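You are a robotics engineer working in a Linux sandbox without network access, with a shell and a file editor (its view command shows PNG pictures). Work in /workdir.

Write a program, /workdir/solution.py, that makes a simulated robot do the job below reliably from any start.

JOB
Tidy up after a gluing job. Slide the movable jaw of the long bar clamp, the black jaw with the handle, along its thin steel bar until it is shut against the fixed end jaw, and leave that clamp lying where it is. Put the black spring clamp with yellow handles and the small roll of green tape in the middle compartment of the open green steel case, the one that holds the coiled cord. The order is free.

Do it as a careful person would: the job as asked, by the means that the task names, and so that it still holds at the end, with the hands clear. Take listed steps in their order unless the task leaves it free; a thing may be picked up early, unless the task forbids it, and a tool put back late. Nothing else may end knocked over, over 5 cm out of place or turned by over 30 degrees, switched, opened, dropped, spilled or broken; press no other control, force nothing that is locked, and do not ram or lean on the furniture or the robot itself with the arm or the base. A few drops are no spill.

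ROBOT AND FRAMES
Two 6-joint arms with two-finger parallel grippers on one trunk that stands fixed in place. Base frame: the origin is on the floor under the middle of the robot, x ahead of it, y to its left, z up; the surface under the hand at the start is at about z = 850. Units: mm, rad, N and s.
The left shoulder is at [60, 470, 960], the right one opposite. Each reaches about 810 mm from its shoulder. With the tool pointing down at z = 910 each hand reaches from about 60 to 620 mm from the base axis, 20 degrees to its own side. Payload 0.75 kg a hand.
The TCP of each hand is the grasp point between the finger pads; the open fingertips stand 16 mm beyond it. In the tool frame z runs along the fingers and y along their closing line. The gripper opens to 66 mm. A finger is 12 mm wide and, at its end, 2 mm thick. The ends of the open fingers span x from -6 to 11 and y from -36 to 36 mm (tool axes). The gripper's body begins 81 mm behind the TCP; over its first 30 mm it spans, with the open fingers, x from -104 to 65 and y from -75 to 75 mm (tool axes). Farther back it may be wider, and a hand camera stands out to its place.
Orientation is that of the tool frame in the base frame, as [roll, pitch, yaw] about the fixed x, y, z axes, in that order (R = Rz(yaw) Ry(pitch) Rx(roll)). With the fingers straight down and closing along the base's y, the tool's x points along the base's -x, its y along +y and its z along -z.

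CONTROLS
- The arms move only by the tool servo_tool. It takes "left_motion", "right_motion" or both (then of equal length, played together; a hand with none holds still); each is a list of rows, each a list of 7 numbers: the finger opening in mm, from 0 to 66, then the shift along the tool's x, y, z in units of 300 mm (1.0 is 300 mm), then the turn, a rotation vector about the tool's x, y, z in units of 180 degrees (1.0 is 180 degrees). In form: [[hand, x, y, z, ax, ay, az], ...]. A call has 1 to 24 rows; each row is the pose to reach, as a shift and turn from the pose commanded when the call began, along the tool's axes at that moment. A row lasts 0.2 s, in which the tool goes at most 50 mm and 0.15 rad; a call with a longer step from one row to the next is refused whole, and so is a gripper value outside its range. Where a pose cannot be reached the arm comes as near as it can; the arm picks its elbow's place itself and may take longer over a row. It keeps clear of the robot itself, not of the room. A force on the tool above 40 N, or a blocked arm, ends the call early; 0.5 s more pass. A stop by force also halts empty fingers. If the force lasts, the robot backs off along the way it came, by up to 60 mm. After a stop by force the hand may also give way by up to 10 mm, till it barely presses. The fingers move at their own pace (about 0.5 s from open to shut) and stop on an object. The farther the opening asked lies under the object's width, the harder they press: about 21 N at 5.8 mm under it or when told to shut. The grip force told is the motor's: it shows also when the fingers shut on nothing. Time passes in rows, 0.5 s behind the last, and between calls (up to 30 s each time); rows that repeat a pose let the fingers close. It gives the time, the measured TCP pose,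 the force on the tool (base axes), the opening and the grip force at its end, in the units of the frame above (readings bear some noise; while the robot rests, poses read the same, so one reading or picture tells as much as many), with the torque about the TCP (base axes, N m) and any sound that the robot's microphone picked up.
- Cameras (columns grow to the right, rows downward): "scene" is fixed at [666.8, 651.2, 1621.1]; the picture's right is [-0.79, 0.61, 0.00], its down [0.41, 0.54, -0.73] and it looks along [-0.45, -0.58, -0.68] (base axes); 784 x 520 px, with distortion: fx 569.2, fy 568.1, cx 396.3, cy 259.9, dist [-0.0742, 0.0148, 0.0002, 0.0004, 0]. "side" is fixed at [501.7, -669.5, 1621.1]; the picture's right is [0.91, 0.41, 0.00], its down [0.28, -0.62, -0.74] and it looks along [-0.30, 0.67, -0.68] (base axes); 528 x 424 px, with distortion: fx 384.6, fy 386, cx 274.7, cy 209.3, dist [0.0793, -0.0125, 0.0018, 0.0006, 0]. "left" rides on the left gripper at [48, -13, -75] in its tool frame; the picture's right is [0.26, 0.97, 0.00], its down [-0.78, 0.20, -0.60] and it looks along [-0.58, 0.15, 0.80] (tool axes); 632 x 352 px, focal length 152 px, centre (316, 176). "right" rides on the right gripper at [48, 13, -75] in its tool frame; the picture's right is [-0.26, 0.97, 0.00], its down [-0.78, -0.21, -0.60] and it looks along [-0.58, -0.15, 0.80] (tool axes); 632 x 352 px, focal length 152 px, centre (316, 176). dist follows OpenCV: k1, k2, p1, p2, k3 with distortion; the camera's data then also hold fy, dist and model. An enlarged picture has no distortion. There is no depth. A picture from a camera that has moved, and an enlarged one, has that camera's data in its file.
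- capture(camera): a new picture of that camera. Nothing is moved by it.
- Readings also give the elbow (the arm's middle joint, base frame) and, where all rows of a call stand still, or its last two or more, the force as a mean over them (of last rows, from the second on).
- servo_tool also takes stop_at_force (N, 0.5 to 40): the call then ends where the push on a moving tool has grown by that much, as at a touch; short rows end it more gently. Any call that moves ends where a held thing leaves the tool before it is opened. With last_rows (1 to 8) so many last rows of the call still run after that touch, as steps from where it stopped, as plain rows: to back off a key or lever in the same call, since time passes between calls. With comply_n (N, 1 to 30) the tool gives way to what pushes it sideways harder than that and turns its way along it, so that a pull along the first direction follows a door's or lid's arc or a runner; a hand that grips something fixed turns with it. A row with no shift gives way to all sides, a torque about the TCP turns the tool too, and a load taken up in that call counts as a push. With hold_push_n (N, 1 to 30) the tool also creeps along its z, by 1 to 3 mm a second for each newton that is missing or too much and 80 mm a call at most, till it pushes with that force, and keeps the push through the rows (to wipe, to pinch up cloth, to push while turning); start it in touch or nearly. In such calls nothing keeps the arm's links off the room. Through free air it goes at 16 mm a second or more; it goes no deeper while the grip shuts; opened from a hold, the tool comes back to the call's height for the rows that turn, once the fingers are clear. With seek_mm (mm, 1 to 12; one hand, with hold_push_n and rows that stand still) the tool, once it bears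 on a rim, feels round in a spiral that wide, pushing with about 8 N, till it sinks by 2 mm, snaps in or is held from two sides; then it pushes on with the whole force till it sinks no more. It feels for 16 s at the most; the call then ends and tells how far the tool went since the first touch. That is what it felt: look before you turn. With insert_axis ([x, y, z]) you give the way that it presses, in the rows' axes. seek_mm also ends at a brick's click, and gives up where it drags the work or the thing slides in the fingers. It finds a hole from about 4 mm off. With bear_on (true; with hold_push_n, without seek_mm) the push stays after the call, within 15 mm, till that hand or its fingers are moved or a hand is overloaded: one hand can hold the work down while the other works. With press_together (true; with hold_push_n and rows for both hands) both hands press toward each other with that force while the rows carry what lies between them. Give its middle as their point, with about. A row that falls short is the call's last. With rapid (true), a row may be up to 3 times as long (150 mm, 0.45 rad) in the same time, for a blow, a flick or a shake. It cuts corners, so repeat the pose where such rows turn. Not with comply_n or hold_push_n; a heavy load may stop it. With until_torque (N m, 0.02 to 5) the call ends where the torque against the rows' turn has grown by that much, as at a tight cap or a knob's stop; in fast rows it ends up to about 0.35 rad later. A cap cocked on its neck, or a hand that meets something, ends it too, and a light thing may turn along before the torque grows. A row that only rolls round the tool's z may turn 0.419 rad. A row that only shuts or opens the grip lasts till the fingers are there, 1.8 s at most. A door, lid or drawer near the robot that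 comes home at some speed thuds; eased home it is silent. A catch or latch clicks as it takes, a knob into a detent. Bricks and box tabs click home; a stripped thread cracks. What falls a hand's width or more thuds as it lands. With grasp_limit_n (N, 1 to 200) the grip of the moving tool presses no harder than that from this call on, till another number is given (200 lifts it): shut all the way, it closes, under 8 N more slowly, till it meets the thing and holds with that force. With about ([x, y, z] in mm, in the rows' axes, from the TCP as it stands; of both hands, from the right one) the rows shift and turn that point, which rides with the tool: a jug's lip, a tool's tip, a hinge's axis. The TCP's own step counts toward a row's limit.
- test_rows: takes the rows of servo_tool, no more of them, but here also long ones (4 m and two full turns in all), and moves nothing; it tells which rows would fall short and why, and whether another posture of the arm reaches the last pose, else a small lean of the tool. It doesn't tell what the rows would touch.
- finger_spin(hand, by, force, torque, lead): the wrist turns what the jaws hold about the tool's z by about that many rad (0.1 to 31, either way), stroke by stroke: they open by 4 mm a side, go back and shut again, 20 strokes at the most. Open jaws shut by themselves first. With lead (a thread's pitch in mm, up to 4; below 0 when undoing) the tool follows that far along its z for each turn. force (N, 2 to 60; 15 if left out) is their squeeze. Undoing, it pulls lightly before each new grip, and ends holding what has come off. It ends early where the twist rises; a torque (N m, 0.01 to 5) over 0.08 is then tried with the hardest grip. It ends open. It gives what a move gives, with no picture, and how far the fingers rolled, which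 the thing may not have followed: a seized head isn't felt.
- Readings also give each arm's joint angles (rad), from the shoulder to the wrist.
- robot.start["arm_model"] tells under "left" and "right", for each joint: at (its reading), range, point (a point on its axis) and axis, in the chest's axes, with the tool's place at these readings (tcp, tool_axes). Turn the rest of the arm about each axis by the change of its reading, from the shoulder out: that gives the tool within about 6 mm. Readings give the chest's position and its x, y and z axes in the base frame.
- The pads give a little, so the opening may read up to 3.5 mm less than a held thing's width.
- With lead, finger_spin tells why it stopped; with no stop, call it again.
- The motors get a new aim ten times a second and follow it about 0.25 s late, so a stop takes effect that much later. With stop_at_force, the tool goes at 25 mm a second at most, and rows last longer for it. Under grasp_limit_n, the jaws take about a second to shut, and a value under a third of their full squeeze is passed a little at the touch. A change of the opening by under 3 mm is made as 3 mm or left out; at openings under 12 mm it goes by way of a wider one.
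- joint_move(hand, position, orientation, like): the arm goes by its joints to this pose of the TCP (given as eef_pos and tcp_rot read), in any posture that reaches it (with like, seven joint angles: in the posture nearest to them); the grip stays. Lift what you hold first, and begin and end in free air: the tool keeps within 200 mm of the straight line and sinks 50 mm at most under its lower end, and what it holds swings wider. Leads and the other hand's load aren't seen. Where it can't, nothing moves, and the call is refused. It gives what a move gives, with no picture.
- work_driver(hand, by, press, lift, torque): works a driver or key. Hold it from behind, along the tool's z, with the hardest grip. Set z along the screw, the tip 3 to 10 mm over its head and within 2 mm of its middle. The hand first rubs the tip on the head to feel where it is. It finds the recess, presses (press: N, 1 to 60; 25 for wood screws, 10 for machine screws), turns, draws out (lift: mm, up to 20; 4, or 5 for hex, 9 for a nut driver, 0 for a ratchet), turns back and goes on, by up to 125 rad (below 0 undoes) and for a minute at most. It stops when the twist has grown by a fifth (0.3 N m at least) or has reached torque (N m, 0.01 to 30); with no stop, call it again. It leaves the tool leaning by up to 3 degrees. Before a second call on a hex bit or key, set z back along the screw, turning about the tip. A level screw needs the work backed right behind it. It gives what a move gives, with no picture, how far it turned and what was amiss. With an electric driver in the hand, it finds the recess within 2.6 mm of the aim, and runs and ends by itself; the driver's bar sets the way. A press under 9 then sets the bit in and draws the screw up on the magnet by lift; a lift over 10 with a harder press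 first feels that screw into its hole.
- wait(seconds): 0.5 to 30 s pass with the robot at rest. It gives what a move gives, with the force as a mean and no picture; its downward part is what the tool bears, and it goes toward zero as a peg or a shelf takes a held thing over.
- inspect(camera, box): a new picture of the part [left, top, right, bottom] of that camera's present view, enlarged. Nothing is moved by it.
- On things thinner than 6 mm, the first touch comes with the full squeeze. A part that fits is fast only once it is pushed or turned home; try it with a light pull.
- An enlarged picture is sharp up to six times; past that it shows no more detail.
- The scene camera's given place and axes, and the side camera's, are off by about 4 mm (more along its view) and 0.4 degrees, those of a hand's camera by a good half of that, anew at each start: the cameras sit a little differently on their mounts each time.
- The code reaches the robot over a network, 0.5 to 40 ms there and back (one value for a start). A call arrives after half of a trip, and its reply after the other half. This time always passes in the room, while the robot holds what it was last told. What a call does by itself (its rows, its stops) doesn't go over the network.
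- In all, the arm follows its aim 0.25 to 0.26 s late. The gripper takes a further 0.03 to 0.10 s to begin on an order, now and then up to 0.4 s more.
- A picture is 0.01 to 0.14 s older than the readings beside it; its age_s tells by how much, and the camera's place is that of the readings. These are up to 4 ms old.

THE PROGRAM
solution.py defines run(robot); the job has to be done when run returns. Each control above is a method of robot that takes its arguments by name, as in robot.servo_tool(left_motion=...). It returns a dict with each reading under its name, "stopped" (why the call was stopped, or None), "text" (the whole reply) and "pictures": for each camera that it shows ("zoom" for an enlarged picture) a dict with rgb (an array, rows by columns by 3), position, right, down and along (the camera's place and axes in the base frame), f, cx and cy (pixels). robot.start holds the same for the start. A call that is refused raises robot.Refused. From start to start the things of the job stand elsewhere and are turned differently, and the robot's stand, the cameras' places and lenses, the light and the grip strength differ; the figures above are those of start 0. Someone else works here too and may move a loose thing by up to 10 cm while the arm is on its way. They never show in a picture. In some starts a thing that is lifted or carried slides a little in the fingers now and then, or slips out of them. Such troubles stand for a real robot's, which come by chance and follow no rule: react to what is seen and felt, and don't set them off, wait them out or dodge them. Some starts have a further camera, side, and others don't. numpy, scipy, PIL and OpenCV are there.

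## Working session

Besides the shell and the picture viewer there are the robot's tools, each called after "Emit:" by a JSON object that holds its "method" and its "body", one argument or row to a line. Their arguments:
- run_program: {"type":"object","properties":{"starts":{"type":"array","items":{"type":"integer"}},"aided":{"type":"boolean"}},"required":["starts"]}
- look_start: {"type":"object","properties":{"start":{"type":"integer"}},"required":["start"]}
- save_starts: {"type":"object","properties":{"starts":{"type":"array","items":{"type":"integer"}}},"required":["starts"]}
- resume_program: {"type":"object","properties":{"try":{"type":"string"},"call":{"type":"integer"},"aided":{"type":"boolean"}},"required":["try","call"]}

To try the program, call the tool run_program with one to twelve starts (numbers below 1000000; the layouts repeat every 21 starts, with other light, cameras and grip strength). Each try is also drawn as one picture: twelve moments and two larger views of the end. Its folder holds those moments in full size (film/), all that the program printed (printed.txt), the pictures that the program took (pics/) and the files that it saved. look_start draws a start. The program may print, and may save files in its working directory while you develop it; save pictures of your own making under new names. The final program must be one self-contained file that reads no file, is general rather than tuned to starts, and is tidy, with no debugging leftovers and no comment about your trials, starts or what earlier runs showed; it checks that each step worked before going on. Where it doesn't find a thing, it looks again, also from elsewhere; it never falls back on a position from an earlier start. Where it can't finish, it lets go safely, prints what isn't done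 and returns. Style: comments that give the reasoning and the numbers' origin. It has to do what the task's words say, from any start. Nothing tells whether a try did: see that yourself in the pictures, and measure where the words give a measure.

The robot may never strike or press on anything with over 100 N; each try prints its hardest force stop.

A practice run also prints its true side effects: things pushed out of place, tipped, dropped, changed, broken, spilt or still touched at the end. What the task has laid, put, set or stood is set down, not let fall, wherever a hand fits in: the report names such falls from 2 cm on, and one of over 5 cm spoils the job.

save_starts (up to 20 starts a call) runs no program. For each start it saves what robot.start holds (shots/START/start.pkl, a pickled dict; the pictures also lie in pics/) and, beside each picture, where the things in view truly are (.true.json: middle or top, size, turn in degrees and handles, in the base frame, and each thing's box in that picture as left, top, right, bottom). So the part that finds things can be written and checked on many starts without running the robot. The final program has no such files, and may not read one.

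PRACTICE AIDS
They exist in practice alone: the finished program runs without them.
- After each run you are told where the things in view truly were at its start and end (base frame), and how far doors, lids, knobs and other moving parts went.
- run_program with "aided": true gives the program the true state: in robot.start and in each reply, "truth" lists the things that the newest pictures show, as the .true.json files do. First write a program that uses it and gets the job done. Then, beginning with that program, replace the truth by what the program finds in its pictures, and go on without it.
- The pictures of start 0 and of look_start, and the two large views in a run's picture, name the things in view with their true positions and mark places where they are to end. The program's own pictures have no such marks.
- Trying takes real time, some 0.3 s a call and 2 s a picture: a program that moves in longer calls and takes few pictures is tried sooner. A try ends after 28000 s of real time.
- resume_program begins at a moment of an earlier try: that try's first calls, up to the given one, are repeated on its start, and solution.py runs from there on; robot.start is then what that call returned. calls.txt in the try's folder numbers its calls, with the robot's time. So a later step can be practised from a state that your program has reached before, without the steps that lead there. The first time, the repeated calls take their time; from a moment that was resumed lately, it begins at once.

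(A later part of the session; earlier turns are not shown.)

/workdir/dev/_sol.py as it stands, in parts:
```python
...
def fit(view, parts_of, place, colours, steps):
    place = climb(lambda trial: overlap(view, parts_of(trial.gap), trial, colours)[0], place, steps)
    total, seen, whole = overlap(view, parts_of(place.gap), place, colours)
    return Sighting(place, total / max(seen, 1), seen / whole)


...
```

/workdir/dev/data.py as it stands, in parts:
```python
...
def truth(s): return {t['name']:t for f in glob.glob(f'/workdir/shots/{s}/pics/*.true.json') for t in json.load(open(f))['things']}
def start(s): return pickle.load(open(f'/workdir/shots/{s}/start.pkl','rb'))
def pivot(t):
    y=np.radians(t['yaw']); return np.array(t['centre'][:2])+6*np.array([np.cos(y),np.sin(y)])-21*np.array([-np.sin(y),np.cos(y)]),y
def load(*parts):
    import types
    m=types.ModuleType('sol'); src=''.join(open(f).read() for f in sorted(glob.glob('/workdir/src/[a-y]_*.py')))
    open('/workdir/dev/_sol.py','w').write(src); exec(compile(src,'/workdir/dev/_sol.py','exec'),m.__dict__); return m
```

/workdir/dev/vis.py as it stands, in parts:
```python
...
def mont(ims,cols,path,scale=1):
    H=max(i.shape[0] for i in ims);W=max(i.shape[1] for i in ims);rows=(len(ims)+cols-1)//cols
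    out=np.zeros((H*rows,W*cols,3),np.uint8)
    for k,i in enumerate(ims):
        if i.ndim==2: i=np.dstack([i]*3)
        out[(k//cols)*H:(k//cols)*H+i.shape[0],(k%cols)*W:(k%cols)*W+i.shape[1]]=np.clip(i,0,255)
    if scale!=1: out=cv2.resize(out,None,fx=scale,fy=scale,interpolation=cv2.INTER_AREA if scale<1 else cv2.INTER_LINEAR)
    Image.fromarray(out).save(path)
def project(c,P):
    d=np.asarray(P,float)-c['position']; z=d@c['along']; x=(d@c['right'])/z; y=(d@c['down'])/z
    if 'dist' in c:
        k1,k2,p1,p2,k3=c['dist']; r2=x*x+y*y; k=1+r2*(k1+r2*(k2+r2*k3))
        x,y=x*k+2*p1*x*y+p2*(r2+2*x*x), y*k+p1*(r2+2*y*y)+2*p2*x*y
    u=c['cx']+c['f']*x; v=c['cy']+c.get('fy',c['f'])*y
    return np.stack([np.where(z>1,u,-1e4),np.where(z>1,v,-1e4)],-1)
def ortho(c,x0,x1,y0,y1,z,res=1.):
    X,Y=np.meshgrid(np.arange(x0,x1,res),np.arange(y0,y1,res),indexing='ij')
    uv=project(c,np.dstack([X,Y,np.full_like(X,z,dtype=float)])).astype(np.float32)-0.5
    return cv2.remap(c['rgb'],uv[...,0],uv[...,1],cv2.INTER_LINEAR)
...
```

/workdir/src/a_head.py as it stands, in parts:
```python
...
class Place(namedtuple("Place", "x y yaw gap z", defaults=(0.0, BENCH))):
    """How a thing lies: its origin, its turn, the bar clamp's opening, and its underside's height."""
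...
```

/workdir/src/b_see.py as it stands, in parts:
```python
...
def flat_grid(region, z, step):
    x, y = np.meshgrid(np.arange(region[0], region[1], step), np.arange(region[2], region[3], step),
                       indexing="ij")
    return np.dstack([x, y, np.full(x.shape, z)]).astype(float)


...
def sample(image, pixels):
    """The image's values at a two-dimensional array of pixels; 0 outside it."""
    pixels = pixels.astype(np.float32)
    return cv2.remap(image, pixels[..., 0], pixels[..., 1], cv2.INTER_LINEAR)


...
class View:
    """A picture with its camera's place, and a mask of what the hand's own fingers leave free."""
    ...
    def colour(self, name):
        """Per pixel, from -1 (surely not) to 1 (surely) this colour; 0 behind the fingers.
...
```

```bash
cd /workdir; cat src/a_head.py; cat src/b_see.py
```

```text
"""Tidy up after a gluing job: stow the tape and the spring clamp, shut the bar clamp.

Seeing.  The scene camera's picture, laid flat on the bench, is the map in which everything is
measured.  A hand lies up to 6 degrees and some millimetres off its readings, so each picture from
a hand is matched to the mottled bench top in that map, which tells where the hand truly is.
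Things are found by fitting their solid shapes to the colours in a picture.

Doing.  The left hand takes the tape by its wall and the spring clamp across its pivot and sets
them down in the case.  What lies too far out for an upright hand is first fetched nearer.  The
bar clamp slides on the bench more easily than its jaw does on the bar, so the left hand holds the
bar while the right hand pushes the jaw shut.

Units are mm, rad and N, in the base frame unless said otherwise.
"""
import itertools
from collections import namedtuple

import cv2
import numpy as np
from scipy.optimize import least_squares
from scipy.spatial.transform import Rotation

BENCH = 850.0                            # height of the bench top
WORKSPACE = (150, 860, -760, 760)        # x and y limits of what the two arms can reach on it
UP = np.array([0.0, 0.0, 1.0])


class Trouble(Exception):
    """A step could not be carried out."""


# ---------------------------------------------------------------------------------- geometry

def turn(rotvec):
    return Rotation.from_rotvec(rotvec).as_matrix()


def rotvec(matrix):
    return Rotation.from_matrix(matrix).as_rotvec()


def spin(angle):
    c, s = np.cos(angle), np.sin(angle)
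    return np.array([[c, -s, 0.0], [s, c, 0.0], [0.0, 0.0, 1.0]])


def wrap(angle):
    return (angle + np.pi) % (2 * np.pi) - np.pi


def heading(angle):
    return np.array([np.cos(angle), np.sin(angle), 0.0])


def length(vector):
    return float(np.linalg.norm(vector))


def box(x0, x1, y0, y1, z0, z1):
    return np.array(list(itertools.product((x0, x1), (y0, y1), (z0, z1))), float)


def disc(radius, *heights):
    angles = np.linspace(0, 2 * np.pi, 24, endpoint=False)
    return np.array([radius * heading(a) + z * UP for z in heights for a in angles])


def rod(start, end, width, z0, z1):
    """A lying rod of oval section between two points (x, y)."""
    along = np.subtract(end, start)
    across = heading(np.arctan2(along[1], along[0]) + np.pi / 2)
    angles = np.linspace(0, 2 * np.pi, 8, endpoint=False)
    return np.array([np.append(p, (z0 + z1) / 2) + width / 2 * np.cos(a) * across
                     + (z1 - z0) / 2 * np.sin(a) * UP for p in (start, end) for a in angles])


class Place(namedtuple("Place", "x y yaw gap z", defaults=(0.0, BENCH))):
    """How a thing lies: its origin, its turn, the bar clamp's opening, and its underside's height."""

    @property
    def origin(self):
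        return np.array([self.x, self.y, self.z])

    def to_base(self, points):
        return np.asarray(points, float) @ spin(self.yaw).T + self.origin

    def to_local(self, points):
        return (np.asarray(points, float) - self.origin) @ spin(self.yaw)


# ---------------------------------------------------------------------------------- pictures

def flat_grid(region, z, step):
    x, y = np.meshgrid(np.arange(region[0], region[1], step), np.arange(region[2], region[3], step),
                       indexing="ij")
    return np.dstack([x, y, np.full(x.shape, z)]).astype(float)


def around(point, radius):
    """The part of the workspace within a square about a point."""
    return (int(np.clip(point[0] - radius, WORKSPACE[0], WORKSPACE[1] - 100)),
            int(np.clip(point[0] + radius, WORKSPACE[0] + 100, WORKSPACE[1])),
            int(np.clip(point[1] - radius, WORKSPACE[2], WORKSPACE[3] - 100)),
            int(np.clip(point[1] + radius, WORKSPACE[2] + 100, WORKSPACE[3])))


def sample(image, pixels):
    """The image's values at a two-dimensional array of pixels; 0 outside it."""
    pixels = pixels.astype(np.float32)
    return cv2.remap(image, pixels[..., 0], pixels[..., 1], cv2.INTER_LINEAR)


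def fill(canvas, pixels, value):
    """Paints the convex hull of some pixels, to a sixteenth of a pixel."""
    corners = np.round(np.clip(pixels, -3e4, 3e4) * 16).astype(np.int32)
    cv2.fillConvexPoly(canvas, cv2.convexHull(corners), value, shift=4)


def summit(values):
    return np.unravel_index(values.argmax(), values.shape)


class View:
    """A picture with its camera's place, and a mask of what the hand's own fingers leave free."""

    def __init__(self, picture):
        self.rgb = picture["rgb"]
        self.position = np.array(picture["position"], float)
        self.axes = np.array([picture[name] for name in ("right", "down", "along")], float)
        self.focal = np.array([picture["f"], picture.get("fy", picture["f"])])
        self.centre = np.array([picture["cx"], picture["cy"]]) - 0.5     # as an array index
        self.dist = picture.get("dist")
        self.free = np.ones(self.rgb.shape[:2], np.float32)
        self.log = np.log(self.rgb.astype(np.float32) + 8)      # the 8 tames the grain in the dark
        self._colours = {}

    def project(self, points):
        local = (np.asarray(points, float) - self.position) @ self.axes.T
        depth = np.maximum(local[..., 2], 1.0)
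        x, y = local[..., 0] / depth, local[..., 1] / depth
        if self.dist is not None:
            k1, k2, p1, p2, k3 = self.dist
            r2 = np.minimum(x * x + y * y, 1.5)     # the lens model folds back far outside the picture
            gain = 1 + r2 * (k1 + r2 * (k2 + r2 * k3))
            x, y = (x * gain + 2 * p1 * x * y + p2 * (r2 + 2 * x * x),
                    y * gain + p1 * (r2 + 2 * y * y) + 2 * p2 * x * y)
        return np.stack([x, y], -1) * self.focal + self.centre

    def shift(self, rotation, offset):
        """Turns the camera about its own place, and moves it."""
        self.axes = self.axes @ rotation.T
        self.position = self.position + offset

    def colour(self, name):
        """Per pixel, from -1 (surely not) to 1 (surely) this colour; 0 behind the fingers.

        Ratios of channels don't change with the brightness.  Each limit lies midway between the
        colour and its nearest rival, as the cameras render them.  In logs, green over red is 0.2
        to 0.55 on the tape, 0.1 to 0.45 on the lid and below -0.1 on the bench.  That plus green
        over blue is about 0.55 on yellow plastic and up to 0.25 on wood, cork and sawdust.
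        """
        if name not in self._colours:
            red, green, blue = np.moveaxis(self.log, 2, 0)
            if name == "green":
                value = np.minimum(green - red - 0.06, green - blue - 0.08) / 0.1
            elif name == "yellow":
                value = np.minimum.reduce([(2 * green - red - blue - 0.33) / 0.12,
                                           (red - green + 0.12) / 0.08, (green - np.log(75)) / 0.25])
            else:
                # Black plastic can gleam almost white, so it is told by having no hue: its red
                # over blue is under half of the brown bench's, which fills most of the view.
                warmth = red - blue
                brown = warmth[(red - green > 0.1) & (green > blue) & (self.free > 0)]
                usual = float(np.clip(np.median(brown), 0.25, 0.6)) if brown.size else 0.4
                value = np.minimum((0.5 * usual - warmth) / (0.25 * usual),
                                   (red - green + 0.15) / 0.08)
            self._colours[name] = (np.clip(value, -1, 1) * self.free).astype(np.float32)
        return self._colours[name]

    def contrast(self, pixels, across):
        """From 0 to 1, how strongly the picture changes from one side of each pixel to the other."""
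        if "smooth" not in self._colours:
            self._colours["smooth"] = cv2.GaussianBlur(self.log, (0, 0), 0.8)
        smooth = self._colours["smooth"]
        step = sample(smooth, pixels + across) - sample(smooth, pixels - across)
        seen = np.minimum(sample(self.free, pixels + across), sample(self.free, pixels - across))
        return np.tanh(np.linalg.norm(step, axis=-1)) * (seen > 0.99)


class BenchMap:
    """The grain of the bench top at 1 px a mm, by which a hand's camera finds its own place."""

    PATCH = 18          # half the side of a matched patch: a few of the bench's blotches

    def __init__(self, views):
        self.grid = flat_grid(WORKSPACE, BENCH, 1.0)
        self.grain = np.zeros(self.grid.shape[:2], np.float32)
        self.known = np.zeros(self.grid.shape[:2], bool)
        for view in views:
            self.add(view)

    def add(self, view):
        grain, seen = self.flatten(view, self.grid)
        seen = cv2.erode(seen.astype(np.uint8), np.ones((5, 5), np.uint8)) > 0
        self.grain[seen] = grain[seen]
        self.known |= seen

    @staticmethod
    def flatten(view, grid):
        """The details of 1 to 7 mm: shading and gloss, which differ between cameras, are coarser."""
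        pixels = view.project(grid)
        sight = view.position - grid
        distance = np.linalg.norm(sight, axis=2)
        warm = sample(view.log[..., 0] - view.log[..., 1], pixels)
        seen = ((sample(view.free, pixels) > 0.99) & (cv2.blur(warm, (5, 5)) > 0.05)
                & (sight[..., 2] > 0.33 * distance) & (distance < 3.5 * view.focal[0]))
        grey, weight = sample(view.log.mean(2), pixels), seen.astype(np.float32)

        def blurred(sigma):
            return (cv2.GaussianBlur(grey * weight, (0, 0), sigma)
                    / np.maximum(cv2.GaussianBlur(weight, (0, 0), sigma), 1e-3))

        return np.tanh((blurred(1.2) - blurred(7)) / 0.08) * weight, seen

    def matches(self, view, reach):
        """Pairs of bench points: where the view puts a patch, and where the map has it."""
        x0, x1, y0, y1 = around(view.position + 150 * view.axes[2], 380)
        window = np.s_[x0 - WORKSPACE[0]:x1 - WORKSPACE[0], y0 - WORKSPACE[2]:y1 - WORKSPACE[2]]
        grid, known, reference = self.grid[window], self.known[window], self.grain[window]
        grain, seen = self.flatten(view, grid)
        half, rim = self.PATCH, self.PATCH + reach
        cover = cv2.blur((seen & known).astype(np.float32), (2 * half + 1, 2 * half + 1))
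        spots = np.argwhere(cover[rim:-rim:10, rim:-rim:10] > 0.8) * 10 + rim
        pairs = []
        for i, j in spots[::1 + len(spots) // 350]:
            likeness = cv2.matchTemplate(reference[i - rim:i + rim + 1, j - rim:j + rim + 1],
                                         grain[i - half:i + half + 1, j - half:j + half + 1],
                                         cv2.TM_CCOEFF_NORMED)
            a, b = summit(likeness)
            if likeness[a, b] > 0.4 and 0 < min(a, b) and max(a, b) < 2 * reach:
                fine = [0.5 * (low - high) / (low - 2 * top + high - 1e-9)      # a parabola's tip
                        for low, top, high in (likeness[a - 1:a + 2, b], likeness[a, b - 1:b + 2])]
                pairs.append([grid[i, j], grid[i, j] + [a - reach + fine[0], b - reach + fine[1], 0]])
        return np.array(pairs).reshape(-1, 2, 3)

    def align(self, view, angle_doubt, place_doubt):
        """Moves the view's camera to where it truly is.  Returns the turn and shift, or None.

        The doubts are how far it may be off; they hold it where the bench says too little.
        """
        start = view.position, view.axes
        change = np.zeros(6)
        first_reach = int(np.clip(2 * place_doubt + 1.6 * angle_doubt * (start[0][2] - BENCH), 14, 45))
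        for reach, slack in ((first_reach, 3.5), (8, 1.8), (4, 1.2)):
            pairs = self.matches(view, reach)
            if len(pairs) >= 20:
                _, agree = cv2.findHomography(pairs[:, 0, :2], pairs[:, 1, :2], cv2.RANSAC, slack)
                pairs = pairs[agree.ravel() > 0]
            if len(pairs) < 20:
                break
            rays = (pairs[:, 0] - view.position) @ turn(change[:3])

            def misfit(trial):
                sight, eye = rays @ turn(trial[:3]).T, start[0] + trial[3:]
                miss = eye + sight * (BENCH - eye[2]) / sight[:, 2:] - pairs[:, 1]
                # Neighbouring patches overlap and err alike, so each counts for a third only.
                return np.r_[miss[:, :2].ravel() / 3, trial[:3] / angle_doubt, trial[3:] / place_doubt]

            change = least_squares(misfit, change, loss="soft_l1", x_scale=[0.01] * 3 + [1] * 3).x
            view.position, view.axes = start
            view.shift(turn(change[:3]), change[3:])
        else:
            if length(change[:3]) < 0.2 and length(change[3:]) < 30:
                return turn(change[:3]), change[3:]
        view.position, view.axes = start
        return None


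# ------------------------------------------------------------------------------------ things
# Each thing is a list of convex parts (corner points, colour), measured from enlarged pictures.

def tape_parts(_gap=0.0):
    """62 mm across and 19 high; the green begins outside the card core, 19 mm from the axis."""
    return [(disc(31, 0, 19), "green"), (disc(19, 19), None)]


def spring_parts(_gap=0.0):
    """Origin at the pivot, x toward the nose; yellow are the nose's pads and the two handles."""
    parts = [(box(46, 69, -8, 8, 1, 23), "yellow")]
    for side in (-1, 1):
        bends = [(58, 11 * side), (40, 18.5 * side), (0, 21 * side), (-36, 28 * side), (-74, 35 * side)]
        parts += [(rod(a, b, 13, 1, 23), "black") for a, b in zip(bends, bends[1:])]
        parts.append((rod((-36, 36 * side), (-83, 40 * side), 13, 0, 24), "yellow"))
    return parts


# The bar clamp: origin where the bar's middle line leaves the fixed jaw, y along the bar, both jaws
# reaching out toward -x.  The gap is the way that the movable jaw's pad has still to go.
JAW_BACK = 36           # from the pad's face to the back of the movable jaw
BAR_END = 398


def clamp_parts(gap):
    return [(box(-82, 12, -26, 0, 0, 28), "black"),
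            (box(-76, 17, gap + 9, gap + JAW_BACK, 0, 28), "black"),
            (rod((17, gap + 27), (32, gap + 42), 15, 6, 22), "black"),
            (rod((32, gap + 42), (36, gap + 108), 15, 6, 22), "black")]


def overlap(view, parts, place, colours):
    """Draws a thing into the view.  Returns the sum of its colours' evidence over the pixels drawn,
    how many of these can be seen, and how many there are."""
    solids = [place.to_base(points) for points, _ in parts]
    outlines = [view.project(points) for points in solids]
    height, width = view.free.shape
    every = np.vstack(outlines)
    low = np.clip(np.floor(every.min(0)), -width, 2 * width).astype(int)
    high = np.clip(np.ceil(every.max(0)) + 1, low + 1, 2 * width + 1).astype(int)
    canvas = np.zeros((high - low)[::-1], np.uint8)
    for k in np.argsort([-length(points.mean(0) - view.position) for points in solids]):
        colour = parts[k][1]
        fill(canvas, outlines[k] - low, colours.index(colour) + 1 if colour in colours else 0)
    u0, v0 = np.clip(low, 0, (width, height))
    u1, v1 = np.clip(high, 0, (width, height))
    if u1 <= u0 or v1 <= v0:
        return 0.0, 0.0, 1
    inside = canvas[v0 - low[1]:v1 - low[1], u0 - low[0]:u1 - low[0]]
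    total = sum(view.colour(name)[v0:v1, u0:u1][inside == k + 1].sum() for k, name in enumerate(colours))
    return total, view.free[v0:v1, u0:u1][inside > 0].sum(), max(np.count_nonzero(canvas), 1)


def climb(score, place, steps):
    """Betters a place by trying each of its named fields up and down, in ever finer steps."""
    best = score(place)
    for scale in (1, 0.5, 0.25, 0.12):
        for _ in range(10):
            before = best
            for name, step in steps.items():
                for sign in (1, -1):
                    trial = place._replace(**{name: getattr(place, name) + sign * step * scale})
                    value = score(trial)
                    if value > best:
                        place, best = trial, value
                        break
            if best == before:
                break
    return place


def stencil(parts, colour, yaw, step):
    """A filter for a flattened view: the mean over the parts of one colour, less that around them."""
    shapes = [points @ spin(yaw).T for points, name in parts if name == colour]
    holes = [points @ spin(yaw).T for points, name in parts if name is None]
    half = int((max(np.linalg.norm(p[:, :2], axis=1).max() for p in shapes) + 24) / step)
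    body = np.zeros((2 * half + 1, 2 * half + 1), np.uint8)
    for value, group in ((1, shapes), (0, holes)):
        for points in group:
            fill(body, points[:, 1::-1] / step + half, value)
    distance = cv2.distanceTransform(1 - body, cv2.DIST_L2, 3) * step
    ring = (distance > 8) & (distance < 22)         # a slanting view smears a thing by some 8 mm
    return (body / body.sum() - ring / ring.sum()).astype(np.float32)


def best_guesses(responses, grid, yaws, count, apart):
    """The highest points of a stack of filter responses (one per yaw), well apart from each other."""
    top, guesses = responses.max(0), []
    for _ in range(count):
        i, j = summit(top)
        k = responses[:, i, j].argmax()
        guesses.append((top[i, j], Place(*grid[i, j, :2], yaws[k])))
        top[np.linalg.norm(grid - grid[i, j], axis=2) < apart] = -np.inf
    return guesses


Sighting = namedtuple("Sighting", "place match share")      # how well it fits, how much is in view


def fit(view, parts_of, place, colours, steps):
    place = climb(lambda trial: overlap(view, parts_of(trial.gap), trial, colours)[0], place, steps)
    total, seen, whole = overlap(view, parts_of(place.gap), place, colours)
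    return Sighting(place, total / max(seen, 1), seen / whole)


def find_loose(view, thing, region=WORKSPACE, z=BENCH):
    """Looks for the tape or the spring clamp lying flat at height z.  Returns a Sighting or None."""
    step, parts = 3.0, thing.parts()
    grid = flat_grid(region, z + 16, step)
    pixels = view.project(grid)
    yaws = [0.0] if thing.round else np.radians(np.arange(0, 360, 6))
    flat = {name: np.maximum(sample(view.colour(name), pixels), 0) for name in thing.weights}
    responses = np.array([sum(weight * cv2.filter2D(flat[name], -1, stencil(parts, name, yaw, step),
                                                    borderType=cv2.BORDER_CONSTANT)
                              for name, weight in thing.weights.items()) for yaw in yaws])
    steps = {"x": 4, "y": 4} if thing.round else {"x": 4, "y": 4, "yaw": 0.06}
    for response, guess in best_guesses(responses, grid, yaws, 3, 40):
        if response > thing.least_response:
            sighting = fit(view, thing.parts, guess._replace(z=z), [thing.colour], steps)
            if sighting.match > 0.45 and sighting.share > 0.4:
                return sighting
    return None


def find_clamp(view, region=WORKSPACE):
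    """Looks for the bar clamp: the movable jaw with its handle, and the fixed jaw in line with it."""
    step = 3.0
    grid = flat_grid(region, BENCH + 18, step)
    black = np.maximum(sample(view.colour("black"), view.project(grid)), 0)
    fixed, jaw, *handle = clamp_parts(0.0)
    yaws, gaps = np.radians(np.arange(0, 360, 4)), np.arange(0, 336, 4)

    def response(parts, yaw):
        return cv2.filter2D(black, -1, stencil(parts, "black", yaw, step), borderType=cv2.BORDER_CONSTANT)

    responses, best_gaps = [], []
    for yaw in yaws:
        end = response([fixed], yaw)
        ends = np.array([cv2.warpAffine(end, np.array([[1, 0, dy], [0, 1, dx]]), end.shape[::-1])
                         for dx, dy, _ in np.outer(gaps / step, heading(yaw + np.pi / 2))])
        best_gaps.append(ends.argmax(0).astype(np.uint8))
        body, grip = response([jaw], yaw), response(handle, yaw)
        responses.append(body + np.minimum(body, grip) + 0.8 * ends.max(0))
    sightings = []
    for value, guess in best_guesses(np.array(responses), grid, yaws, 2, 40):
        i, j = int(round((guess.x - region[0]) / step)), int(round((guess.y - region[2]) / step))
        gap = float(gaps[best_gaps[int(np.argmin(abs(yaws - guess.yaw)))][i, j]])
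        x, y, _ = guess.to_base([0, -gap, 0])
        if value > 0.9:
            sightings.append(fit_clamp(view, Place(x, y, guess.yaw, gap)))
    return next((s for s in sightings if s.match > 0.3), None)


def fit_clamp(view, place):
    return fit(view, clamp_parts, place, ["black"], {"x": 4, "y": 4, "yaw": 0.02, "gap": 4})


# The case: origin under its middle, x toward the hinge, y along it toward the charger.
CASE_X, CASE_Y, CASE_TOP = 143, 199, 93
LID_EDGE = np.array([CASE_X + 146, 0, CASE_TOP + 243])      # 284 mm deep, opened by 121 degrees
CASE_EDGES = ([((x, -CASE_Y, CASE_TOP), (x, CASE_Y, CASE_TOP)) for x in (-CASE_X, CASE_X)]
              + [((-CASE_X, y, CASE_TOP), (CASE_X, y, CASE_TOP)) for y in (-CASE_Y, CASE_Y)]
              + [((-100, -85, 64), (45, -85, 64)), ((63, -70, 62), (63, 85, 62))])     # dividers


def case_edges(view, place):
    """The mean contrast along the rim and the dividers of a case at this place."""
    ends = np.array(CASE_EDGES, float)
    along = np.linspace(0.02, 0.98, 50)[None, :, None]
    pixels = view.project(place.to_base(ends[:, :1] + along * (ends[:, 1:] - ends[:, :1])))
    run = np.gradient(pixels, axis=1)
    across = run[..., ::-1] * [-1, 1] / np.maximum(np.linalg.norm(run, axis=2, keepdims=True), 1e-6)
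    # An edge of sheet steel shows as a bright line or as a step: either has a flank on one side.
    flanks = [view.contrast(pixels + side * 0.8 * across, across) for side in (-1, 1)]
    return float(np.mean(flanks))


def case_colours(view, place):
    """How green its lid is, and how little of the bench's brown shows within its rim."""
    u, v = np.meshgrid(np.linspace(0.05, 0.95, 14), np.linspace(-0.95, 0.95, 20))
    hinge = np.array([CASE_X, 0, CASE_TOP])
    sideways = v[..., None] * [0, CASE_Y, 0]
    lid = view.project(place.to_base(hinge + u[..., None] * (LID_EDGE - hinge) + sideways))
    top = view.project(place.to_base(hinge - u[..., None] * [2 * CASE_X, 0, 0] + sideways))
    brown = np.clip((view.log[..., 0] - view.log[..., 1] - 0.12) / 0.06, 0, 1)
    return float(sample(view.colour("green"), lid).mean()), float(sample(brown, top).mean())


def find_case(view):
    """Looks for a rim of the case's size; the green lid tells it from other cases, and its back."""
    step = 4.0
    region = np.add(WORKSPACE, (-100, 0, -100, 100))
    grid = flat_grid(region, BENCH + CASE_TOP, step)
    pixels = view.project(grid)
    yaws = np.radians(np.arange(0, 180, 2))
    flanks = []
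    for yaw in yaws:
        across = view.project(grid + heading(yaw)) - pixels
        across /= np.maximum(np.linalg.norm(across, axis=2, keepdims=True), 1e-6)
        flanks.append(cv2.blur(view.contrast(pixels, across), (2, 2)))
    half, responses = int(np.hypot(CASE_X, CASE_Y) / step) + 2, []
    for k, yaw in enumerate(yaws):
        response = 0
        for edges, flank in ((CASE_EDGES[:2], flanks[k]), (CASE_EDGES[2:4], flanks[k - len(yaws) // 2])):
            lines = np.zeros((2 * half + 1, 2 * half + 1), np.float32)
            for edge in edges:
                fill(lines, (np.array(edge) @ spin(yaw).T)[:, 1::-1] / step + half, 1.0)
            response += cv2.filter2D(flank, -1, lines / lines.sum(), borderType=cv2.BORDER_CONSTANT)
        responses.append(response)

    def merit(place):
        green, brown = case_colours(view, place)
        return case_edges(view, place) + 0.2 * green - 0.3 * brown

    guesses = [guess._replace(yaw=wrap(guess.yaw + flip)) for flip in (0, np.pi)
               for _, guess in best_guesses(np.array(responses), grid, yaws, 120, 14)]
    guesses = sorted(guesses, key=merit, reverse=True)[:12]
    steps = {"x": 4, "y": 4, "yaw": 0.02}
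    place = max((climb(lambda trial: case_edges(view, trial), g, steps) for g in guesses), key=merit)
    return Sighting(place, merit(place), 1.0)


Loose = namedtuple("Loose", "name parts colour weights least_response round")
TAPE = Loose("tape", tape_parts, "green", {"green": 1.0}, 0.3, True)
SPRING = Loose("spring clamp", spring_parts, "yellow", {"yellow": 1.0, "black": 0.5}, 0.35, False)
```

```bash
cd /workdir; cat dev/data.py dev/t_det.py dev/vis.py dev/xlib.py; ls dev runs
```

```text
import json,glob,pickle,numpy as np
def truth(s): return {t['name']:t for f in glob.glob(f'/workdir/shots/{s}/pics/*.true.json') for t in json.load(open(f))['things']}
def start(s): return pickle.load(open(f'/workdir/shots/{s}/start.pkl','rb'))
def pivot(t):
    y=np.radians(t['yaw']); return np.array(t['centre'][:2])+6*np.array([np.cos(y),np.sin(y)])-21*np.array([-np.sin(y),np.cos(y)]),y
def load(*parts):
    import types
    m=types.ModuleType('sol'); src=''.join(open(f).read() for f in sorted(glob.glob('/workdir/src/[a-y]_*.py')))
    open('/workdir/dev/_sol.py','w').write(src); exec(compile(src,'/workdir/dev/_sol.py','exec'),m.__dict__); return m
import sys,time
from data import *
S=load(); what=sys.argv[1]; cam=sys.argv[2]; rng=eval(sys.argv[3]) if len(sys.argv)>3 else range(80)
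R=[];t0=time.time()
for s in rng:
    st=start(s); T=truth(s); v=S.View(st['pictures'][cam])
    if what=='tape': r=S.find_loose(v,S.TAPE); p,y=np.array(T['insulating tape']['centre'][:2]),0
    if what=='spring': r=S.find_loose(v,S.SPRING); p,y=pivot(T['spring clamp'])
    if what=='clamp': r=S.find_clamp(v); p,y=np.array(T['bar clamp']['centre'][:2])+[35,-186],0
    if what=='case': r=S.find_case(v); p,y=np.array(T['steel drill case']['centre'][:2]),0
    if r is None: print(s,'none'); continue
    e=[r.place.x-p[0],r.place.y-p[1],np.degrees(S.wrap(r.place.yaw-y)),r.place.gap,r.match,r.share]
    if np.hypot(*e[:2])>17 or abs(e[2])>5 or (what=='clamp' and abs(e[3]-135)>6): print(s,'BAD',np.round(e,2))
    else: R.append(e)
R=np.array(R); np.set_printoptions(precision=2,suppress=True); print(what,cam,len(R),'mean',R.mean(0),'sd',R.std(0),'min',R.min(0),'max',R.max(0),'t',round((time.time()-t0)/len(rng),2))
import numpy as np, cv2, pickle
from PIL import Image
def mont(ims,cols,path,scale=1):
    H=max(i.shape[0] for i in ims);W=max(i.shape[1] for i in ims);rows=(len(ims)+cols-1)//cols
    out=np.zeros((H*rows,W*cols,3),np.uint8)
    for k,i in enumerate(ims):
        if i.ndim==2: i=np.dstack([i]*3)
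        out[(k//cols)*H:(k//cols)*H+i.shape[0],(k%cols)*W:(k%cols)*W+i.shape[1]]=np.clip(i,0,255)
    if scale!=1: out=cv2.resize(out,None,fx=scale,fy=scale,interpolation=cv2.INTER_AREA if scale<1 else cv2.INTER_LINEAR)
    Image.fromarray(out).save(path)
def project(c,P):
    d=np.asarray(P,float)-c['position']; z=d@c['along']; x=(d@c['right'])/z; y=(d@c['down'])/z
    if 'dist' in c:
        k1,k2,p1,p2,k3=c['dist']; r2=x*x+y*y; k=1+r2*(k1+r2*(k2+r2*k3))
        x,y=x*k+2*p1*x*y+p2*(r2+2*x*x), y*k+p1*(r2+2*y*y)+2*p2*x*y
    u=c['cx']+c['f']*x; v=c['cy']+c.get('fy',c['f'])*y
    return np.stack([np.where(z>1,u,-1e4),np.where(z>1,v,-1e4)],-1)
def ortho(c,x0,x1,y0,y1,z,res=1.):
    X,Y=np.meshgrid(np.arange(x0,x1,res),np.arange(y0,y1,res),indexing='ij')
    uv=project(c,np.dstack([X,Y,np.full_like(X,z,dtype=float)])).astype(np.float32)-0.5
    return cv2.remap(c['rgb'],uv[...,0],uv[...,1],cv2.INTER_LINEAR)
def gridded(im,x0,y0,res,step=10):
    im=im.copy()
    for i in range(im.shape[0]):
        x=x0+i*res
        if abs(x/step-round(x/step))<res/step/2-1e-9 or abs(x/step-round(x/step))<1e-9:
            big=round(x/step)%5==0
            im[i,::(2 if big else 6)]=(0,255,255)
            if big: cv2.putText(im,str(int(round(x))),(2,i-2),0,.4,(255,255,255))
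    for j in range(im.shape[1]):
        y=y0+j*res
        if abs(y/step-round(y/step))<res/step/2-1e-9 or abs(y/step-round(y/step))<1e-9:
            big=round(y/step)%5==0
            im[::(2 if big else 6),j]=(0,255,255)
            if big: cv2.putText(im,str(int(round(y))),(j+2,12),0,.4,(255,255,255))
    return im
def gam(im,g=.6): return (255*(im/255.)**g).astype(np.uint8)
import numpy as np, pickle, os
from scipy.spatial.transform import Rotation as Rot
LOG=[]
def rpy(v): return Rot.from_euler('xyz',v).as_matrix()
def down(yaw,lean=0,az=None):
    """fingers down, then tips swung by lean toward azimuth az"""
    R=Rot.from_euler('z',yaw).as_matrix()@np.diag([-1.,1,-1])
    az=yaw if az is None else az
    return Rot.from_rotvec(lean*np.array([np.sin(az),-np.cos(az),0])).as_matrix()@R
def proj(c,P):
    d=np.array(P)-c['position']; z=d@c['along']
    return c['cx']+c['f']*(d@c['right'])/z, c['cy']+c['f']*(d@c['down'])/z
class Ctx:
    def __init__(s,robot):
        s.r=robot; s.last=robot.start; s.g={'left':66,'right':66}; s.truth={t['name']:t for t in robot.start.get('truth',[])}
    def upd(s,o):
        s.last=o
        for t in o.get('truth',[]): s.truth[t['name']]=t
    def pose(s,h): return np.array(s.last[h+'_eef_pos']),rpy(s.last[h+'_tcp_rot'])
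    def rel(s,h,dp,dR=np.eye(3),g=None,step=30,hold=0,quiet=False,**kw):
        p0,R0=s.pose(h); g=s.g[h] if g is None else g
        d=R0.T@np.array(dp,float); w=R0.T@Rot.from_matrix(dR).as_rotvec()
        n=max(1,int(np.ceil(max(np.linalg.norm(d)/step,np.linalg.norm(w)/0.135)))); n=min(n,24-hold)
        rows=[[g,*(d*min(k,n)/n/300),*(w*min(k,n)/n/np.pi)] for k in range(1,n+1+hold)]
        o=s.r.servo_tool(**{h+'_motion':[[float(x) for x in r] for r in rows]},**kw)
        s.g[h]=g; s.upd(o)
        p1,R1=s.pose(h)
        extra=[l for l in o['text'].split('\n') if not l.startswith(('left_','right_','time_s','chest','left joints','right joints'))]
        if not quiet: print('MV',h,np.round(dp,1),'->',p1,'err',np.round(p1-p0-dp,1),np.round(np.degrees(Rot.from_matrix(R1@(dR@R0).T).as_rotvec()),1),'F',o[h+'_contact_force'],'w',o[h+'_grip_width'],o[h+'_grip_force'],o['stopped'],extra,o['time_s'])
        return o
    def go(s,h,p,R=None,g=None,fix=1,**kw):
        for i in range(1+fix):
            p0,R0=s.pose(h); R=R0 if R is None else R
            if i and np.linalg.norm(np.array(p)-p0)<1.5: break
            o=s.rel(h,np.array(p)-p0,R@R0.T,g,**kw)
            if o['stopped']: break
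        return o
    def rec(s,tag,o,cam):
        for t in o.get('truth',[]): s.truth[t['name']]=t
        pic=list(o['pictures'].values())[0]
        LOG.append(dict(tag=tag,cam=cam,pic=pic,state={k:v for k,v in s.last.items() if k not in('pictures','truth','text')},truth=dict(s.truth)))
        return pic
    def cap(s,cam,tag=''): return s.rec(tag,s.r.capture(camera=cam),cam)
    def box(s,cam,box,tag=''): return s.rec(tag,s.r.inspect(camera=cam,box=[int(b) for b in box]),cam)
    def insp(s,cam,P,mm,tag=''):
        c=s.r.start['pictures'][cam]; u,v=proj(c,P); H,W=c['rgb'].shape[:2]
        w=mm*c['f']/((np.array(P)-c['position'])@c['along']); h=w*H/W
        u=np.clip(u,w,W-w); v=np.clip(v,h,H-h)
        return s.box(cam,[u-w,v-h,u+w,v+h],tag)
    def save(s): pickle.dump(LOG,open('log.pkl','wb'))
dev:
_sol.py
data.py
fing.py
fing2.py
fing3.py
grip.py
h.png
h2.png
list.py
m0.png
m12.png
m18.png
m6.png
med.py
o1.txt
o2.txt
objmed.py
reg.py
t_det.py
truecams.pkl
truecams.py
vis.py
x2.py
x3.py
x4.py
xlib.py

runs:
003_start0
004_start0
005_start11
006_start0
007_start3
```

```bash
cd /workdir/dev; cat > v1.py <<'E'
import sys
from data import *
from vis import *
S=load(); ims=[]
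for s in eval(sys.argv[1]):
    st=start(s); v=S.View(st['pictures']['scene'])
    ims+= [v.rgb, (v.colour('black')+1)*127, (v.colour('yellow')+1)*127]
mont(ims,3,'/workdir/dev/h.png',0.8)
print(truth(0).keys())
E
python3 v1.py "[0,1,2]"
```

```text
dict_keys(['bar clamp jaw', 'spring clamp', 'steel case middle bay', 'insulating tape', 'steel drill case latch', 'square battery catch', 'square battery', 'old cordless drill', 'old cordless drill trigger', 'steel case handle', 'box charger plug', 'box charger cord', 'bar clamp', 'steel drill case', 'old cordless drill chuck', 'sanding block'])
```

View /workdir/dev/h.png

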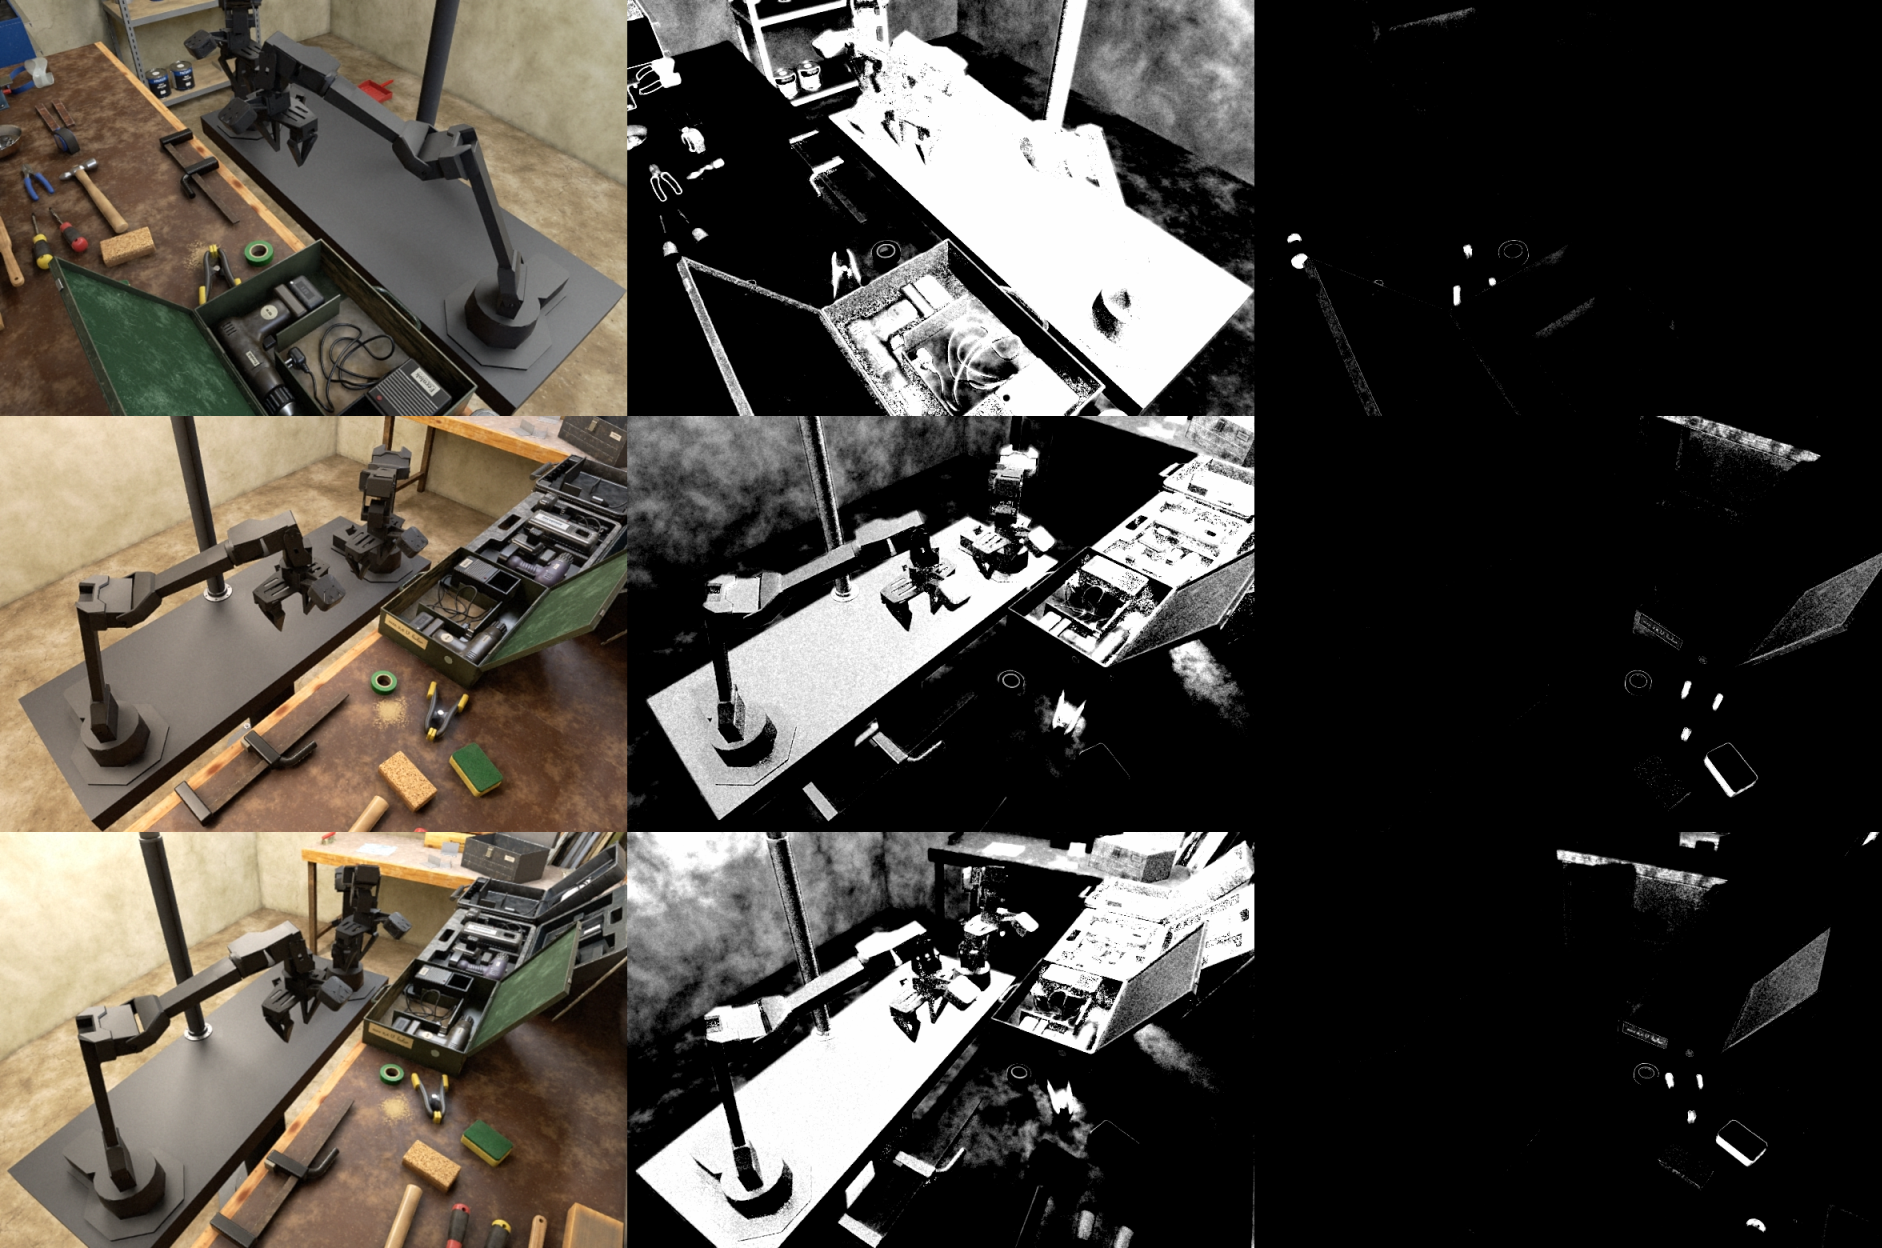

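```bash
cd /workdir/dev; cat > v2.py <<'E'
import sys
from data import *
from vis import *
S=load(); ims=[]
for s in eval(sys.argv[1]):
    st=start(s); T=truth(s); c=T['bar clamp']['centre']
    ims.append(ortho(st['pictures']['scene'],c[0]-110,c[0]+130,c[1]-260,c[1]+270,866,1.5))
mont(ims,5,'/workdir/dev/h.png',1)
E
python3 v2.py "range(40)"
cat > t_sp.py <<'E'
import sys
from data import *
S=load()
for s in range(0,24):
    st=start(s); T=truth(s); v=S.View(st['pictures']['scene']); p,y=pivot(T['spring clamp'])
    r=S.fit(v,S.spring_parts,S.Place(*p,y),['yellow'],{"x": 4, "y": 4, "yaw": 0.06})
    print(s,np.round([r.place.x-p[0],r.place.y-p[1],np.degrees(r.place.yaw-y),r.match,r.share],2))
E
python3 t_sp.py
```

```text
0 [ 5.48 -9.52 -0.86 -0.01  1.  ]
1 [  5.   -11.52   0.     0.37   1.  ]
2 [-4.    4.    0.    0.26  1.  ]
3 [ 1.52  4.   -0.45  0.38  1.  ]
4 [-8.   -4.52 -0.86  0.61  1.  ]
5 [7.48 1.48 0.86 0.46 1.  ]
6 [ 7.   -2.    0.    0.56  1.  ]
7 [2.   0.   0.   0.12 1.  ]
8 [ 2.48 -1.52  0.    0.15  1.  ]
9 [-3.48  4.    0.    0.65  1.  ]
10 [ 5.   -4.    0.    0.45  1.  ]
11 [-1.   2.   0.   0.6  1. ]
12 [-8.    1.48  2.58  0.51  1.  ]
13 [-9.    3.    0.    0.68  1.  ]
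14 [ 4.48  2.   -3.44 -0.02  1.  ]
15 [-4.   -8.    0.    0.34  1.  ]
16 [ 7.52 -4.    0.    0.03  1.  ]
17 [-4.    3.    0.86 -0.92  1.  ]
18 [-2.    3.    0.86  0.74  1.  ]
19 [4.48 2.   0.   0.67 1.  ]
20 [-4.48  5.52  1.31  0.56  1.  ]
21 [2.48 0.52 0.   0.39 1.  ]
22 [ 0.   -1.    0.    0.13  1.  ]
23 [-2.48 -3.   -0.41  0.3   1.  ]
```

View /workdir/dev/h.png

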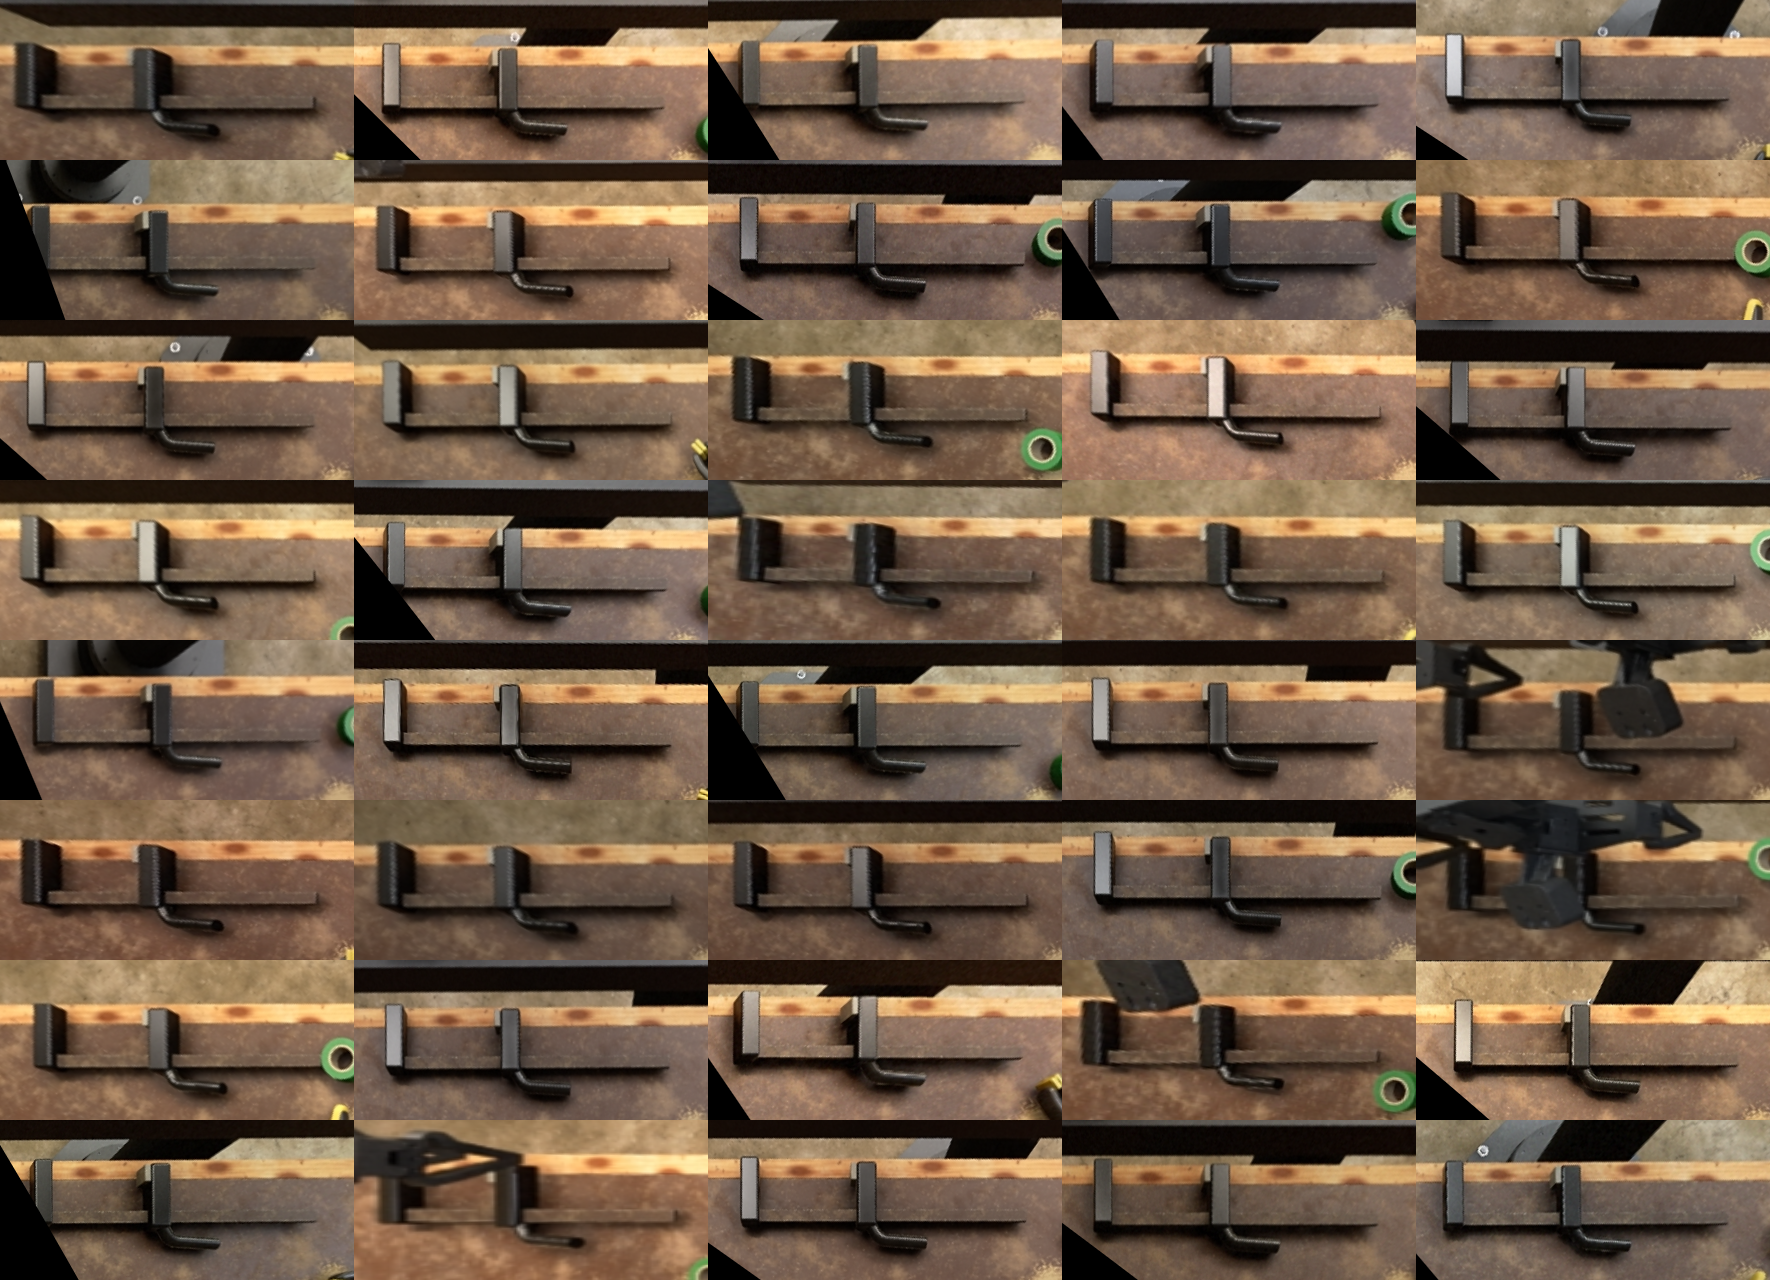

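```bash
cd /workdir/dev; cat > v2.py <<'E'
import sys
from data import *
from vis import *
S=load(); ims=[]
for s in eval(sys.argv[1]):
    st=start(s); T=truth(s); c=T['bar clamp']['centre']
    p=dict(st['pictures']['scene']); v=S.View(p)
    rgb=cv2.GaussianBlur(p['rgb'].astype(np.float32),(0,0),0.7); r,g,b=np.moveaxis(rgb,2,0)
    lr,lg,lb=np.moveaxis(v.log,2,0)
    red=r-(g+b)/2 if sys.argv[2]=='a' else r-g
    brown=(lr-lg>0.12)&(lg>lb)
    flat=S.sample(np.dstack([red,brown.astype(np.float32)]),v.project(S.flat_grid(S.WORKSPACE,850,8.)))
    usual=np.median(flat[...,0][flat[...,1]>.9])
    e=np.clip((0.55-red/usual)/0.25,-1,1)
    p['rgb']=((e+1)*127).astype(np.uint8)
    o=ortho(p,c[0]-110,c[0]+130,c[1]-260,c[1]+270,866,1.5); cv2.putText(o,'%d %.0f'%(s,usual),(250,150),0,.5,255)
    ims.append(o)
mont(ims,5,'/workdir/dev/h.png',1)
E
python3 v2.py "range(40)" b
```

```text
(no output)
```

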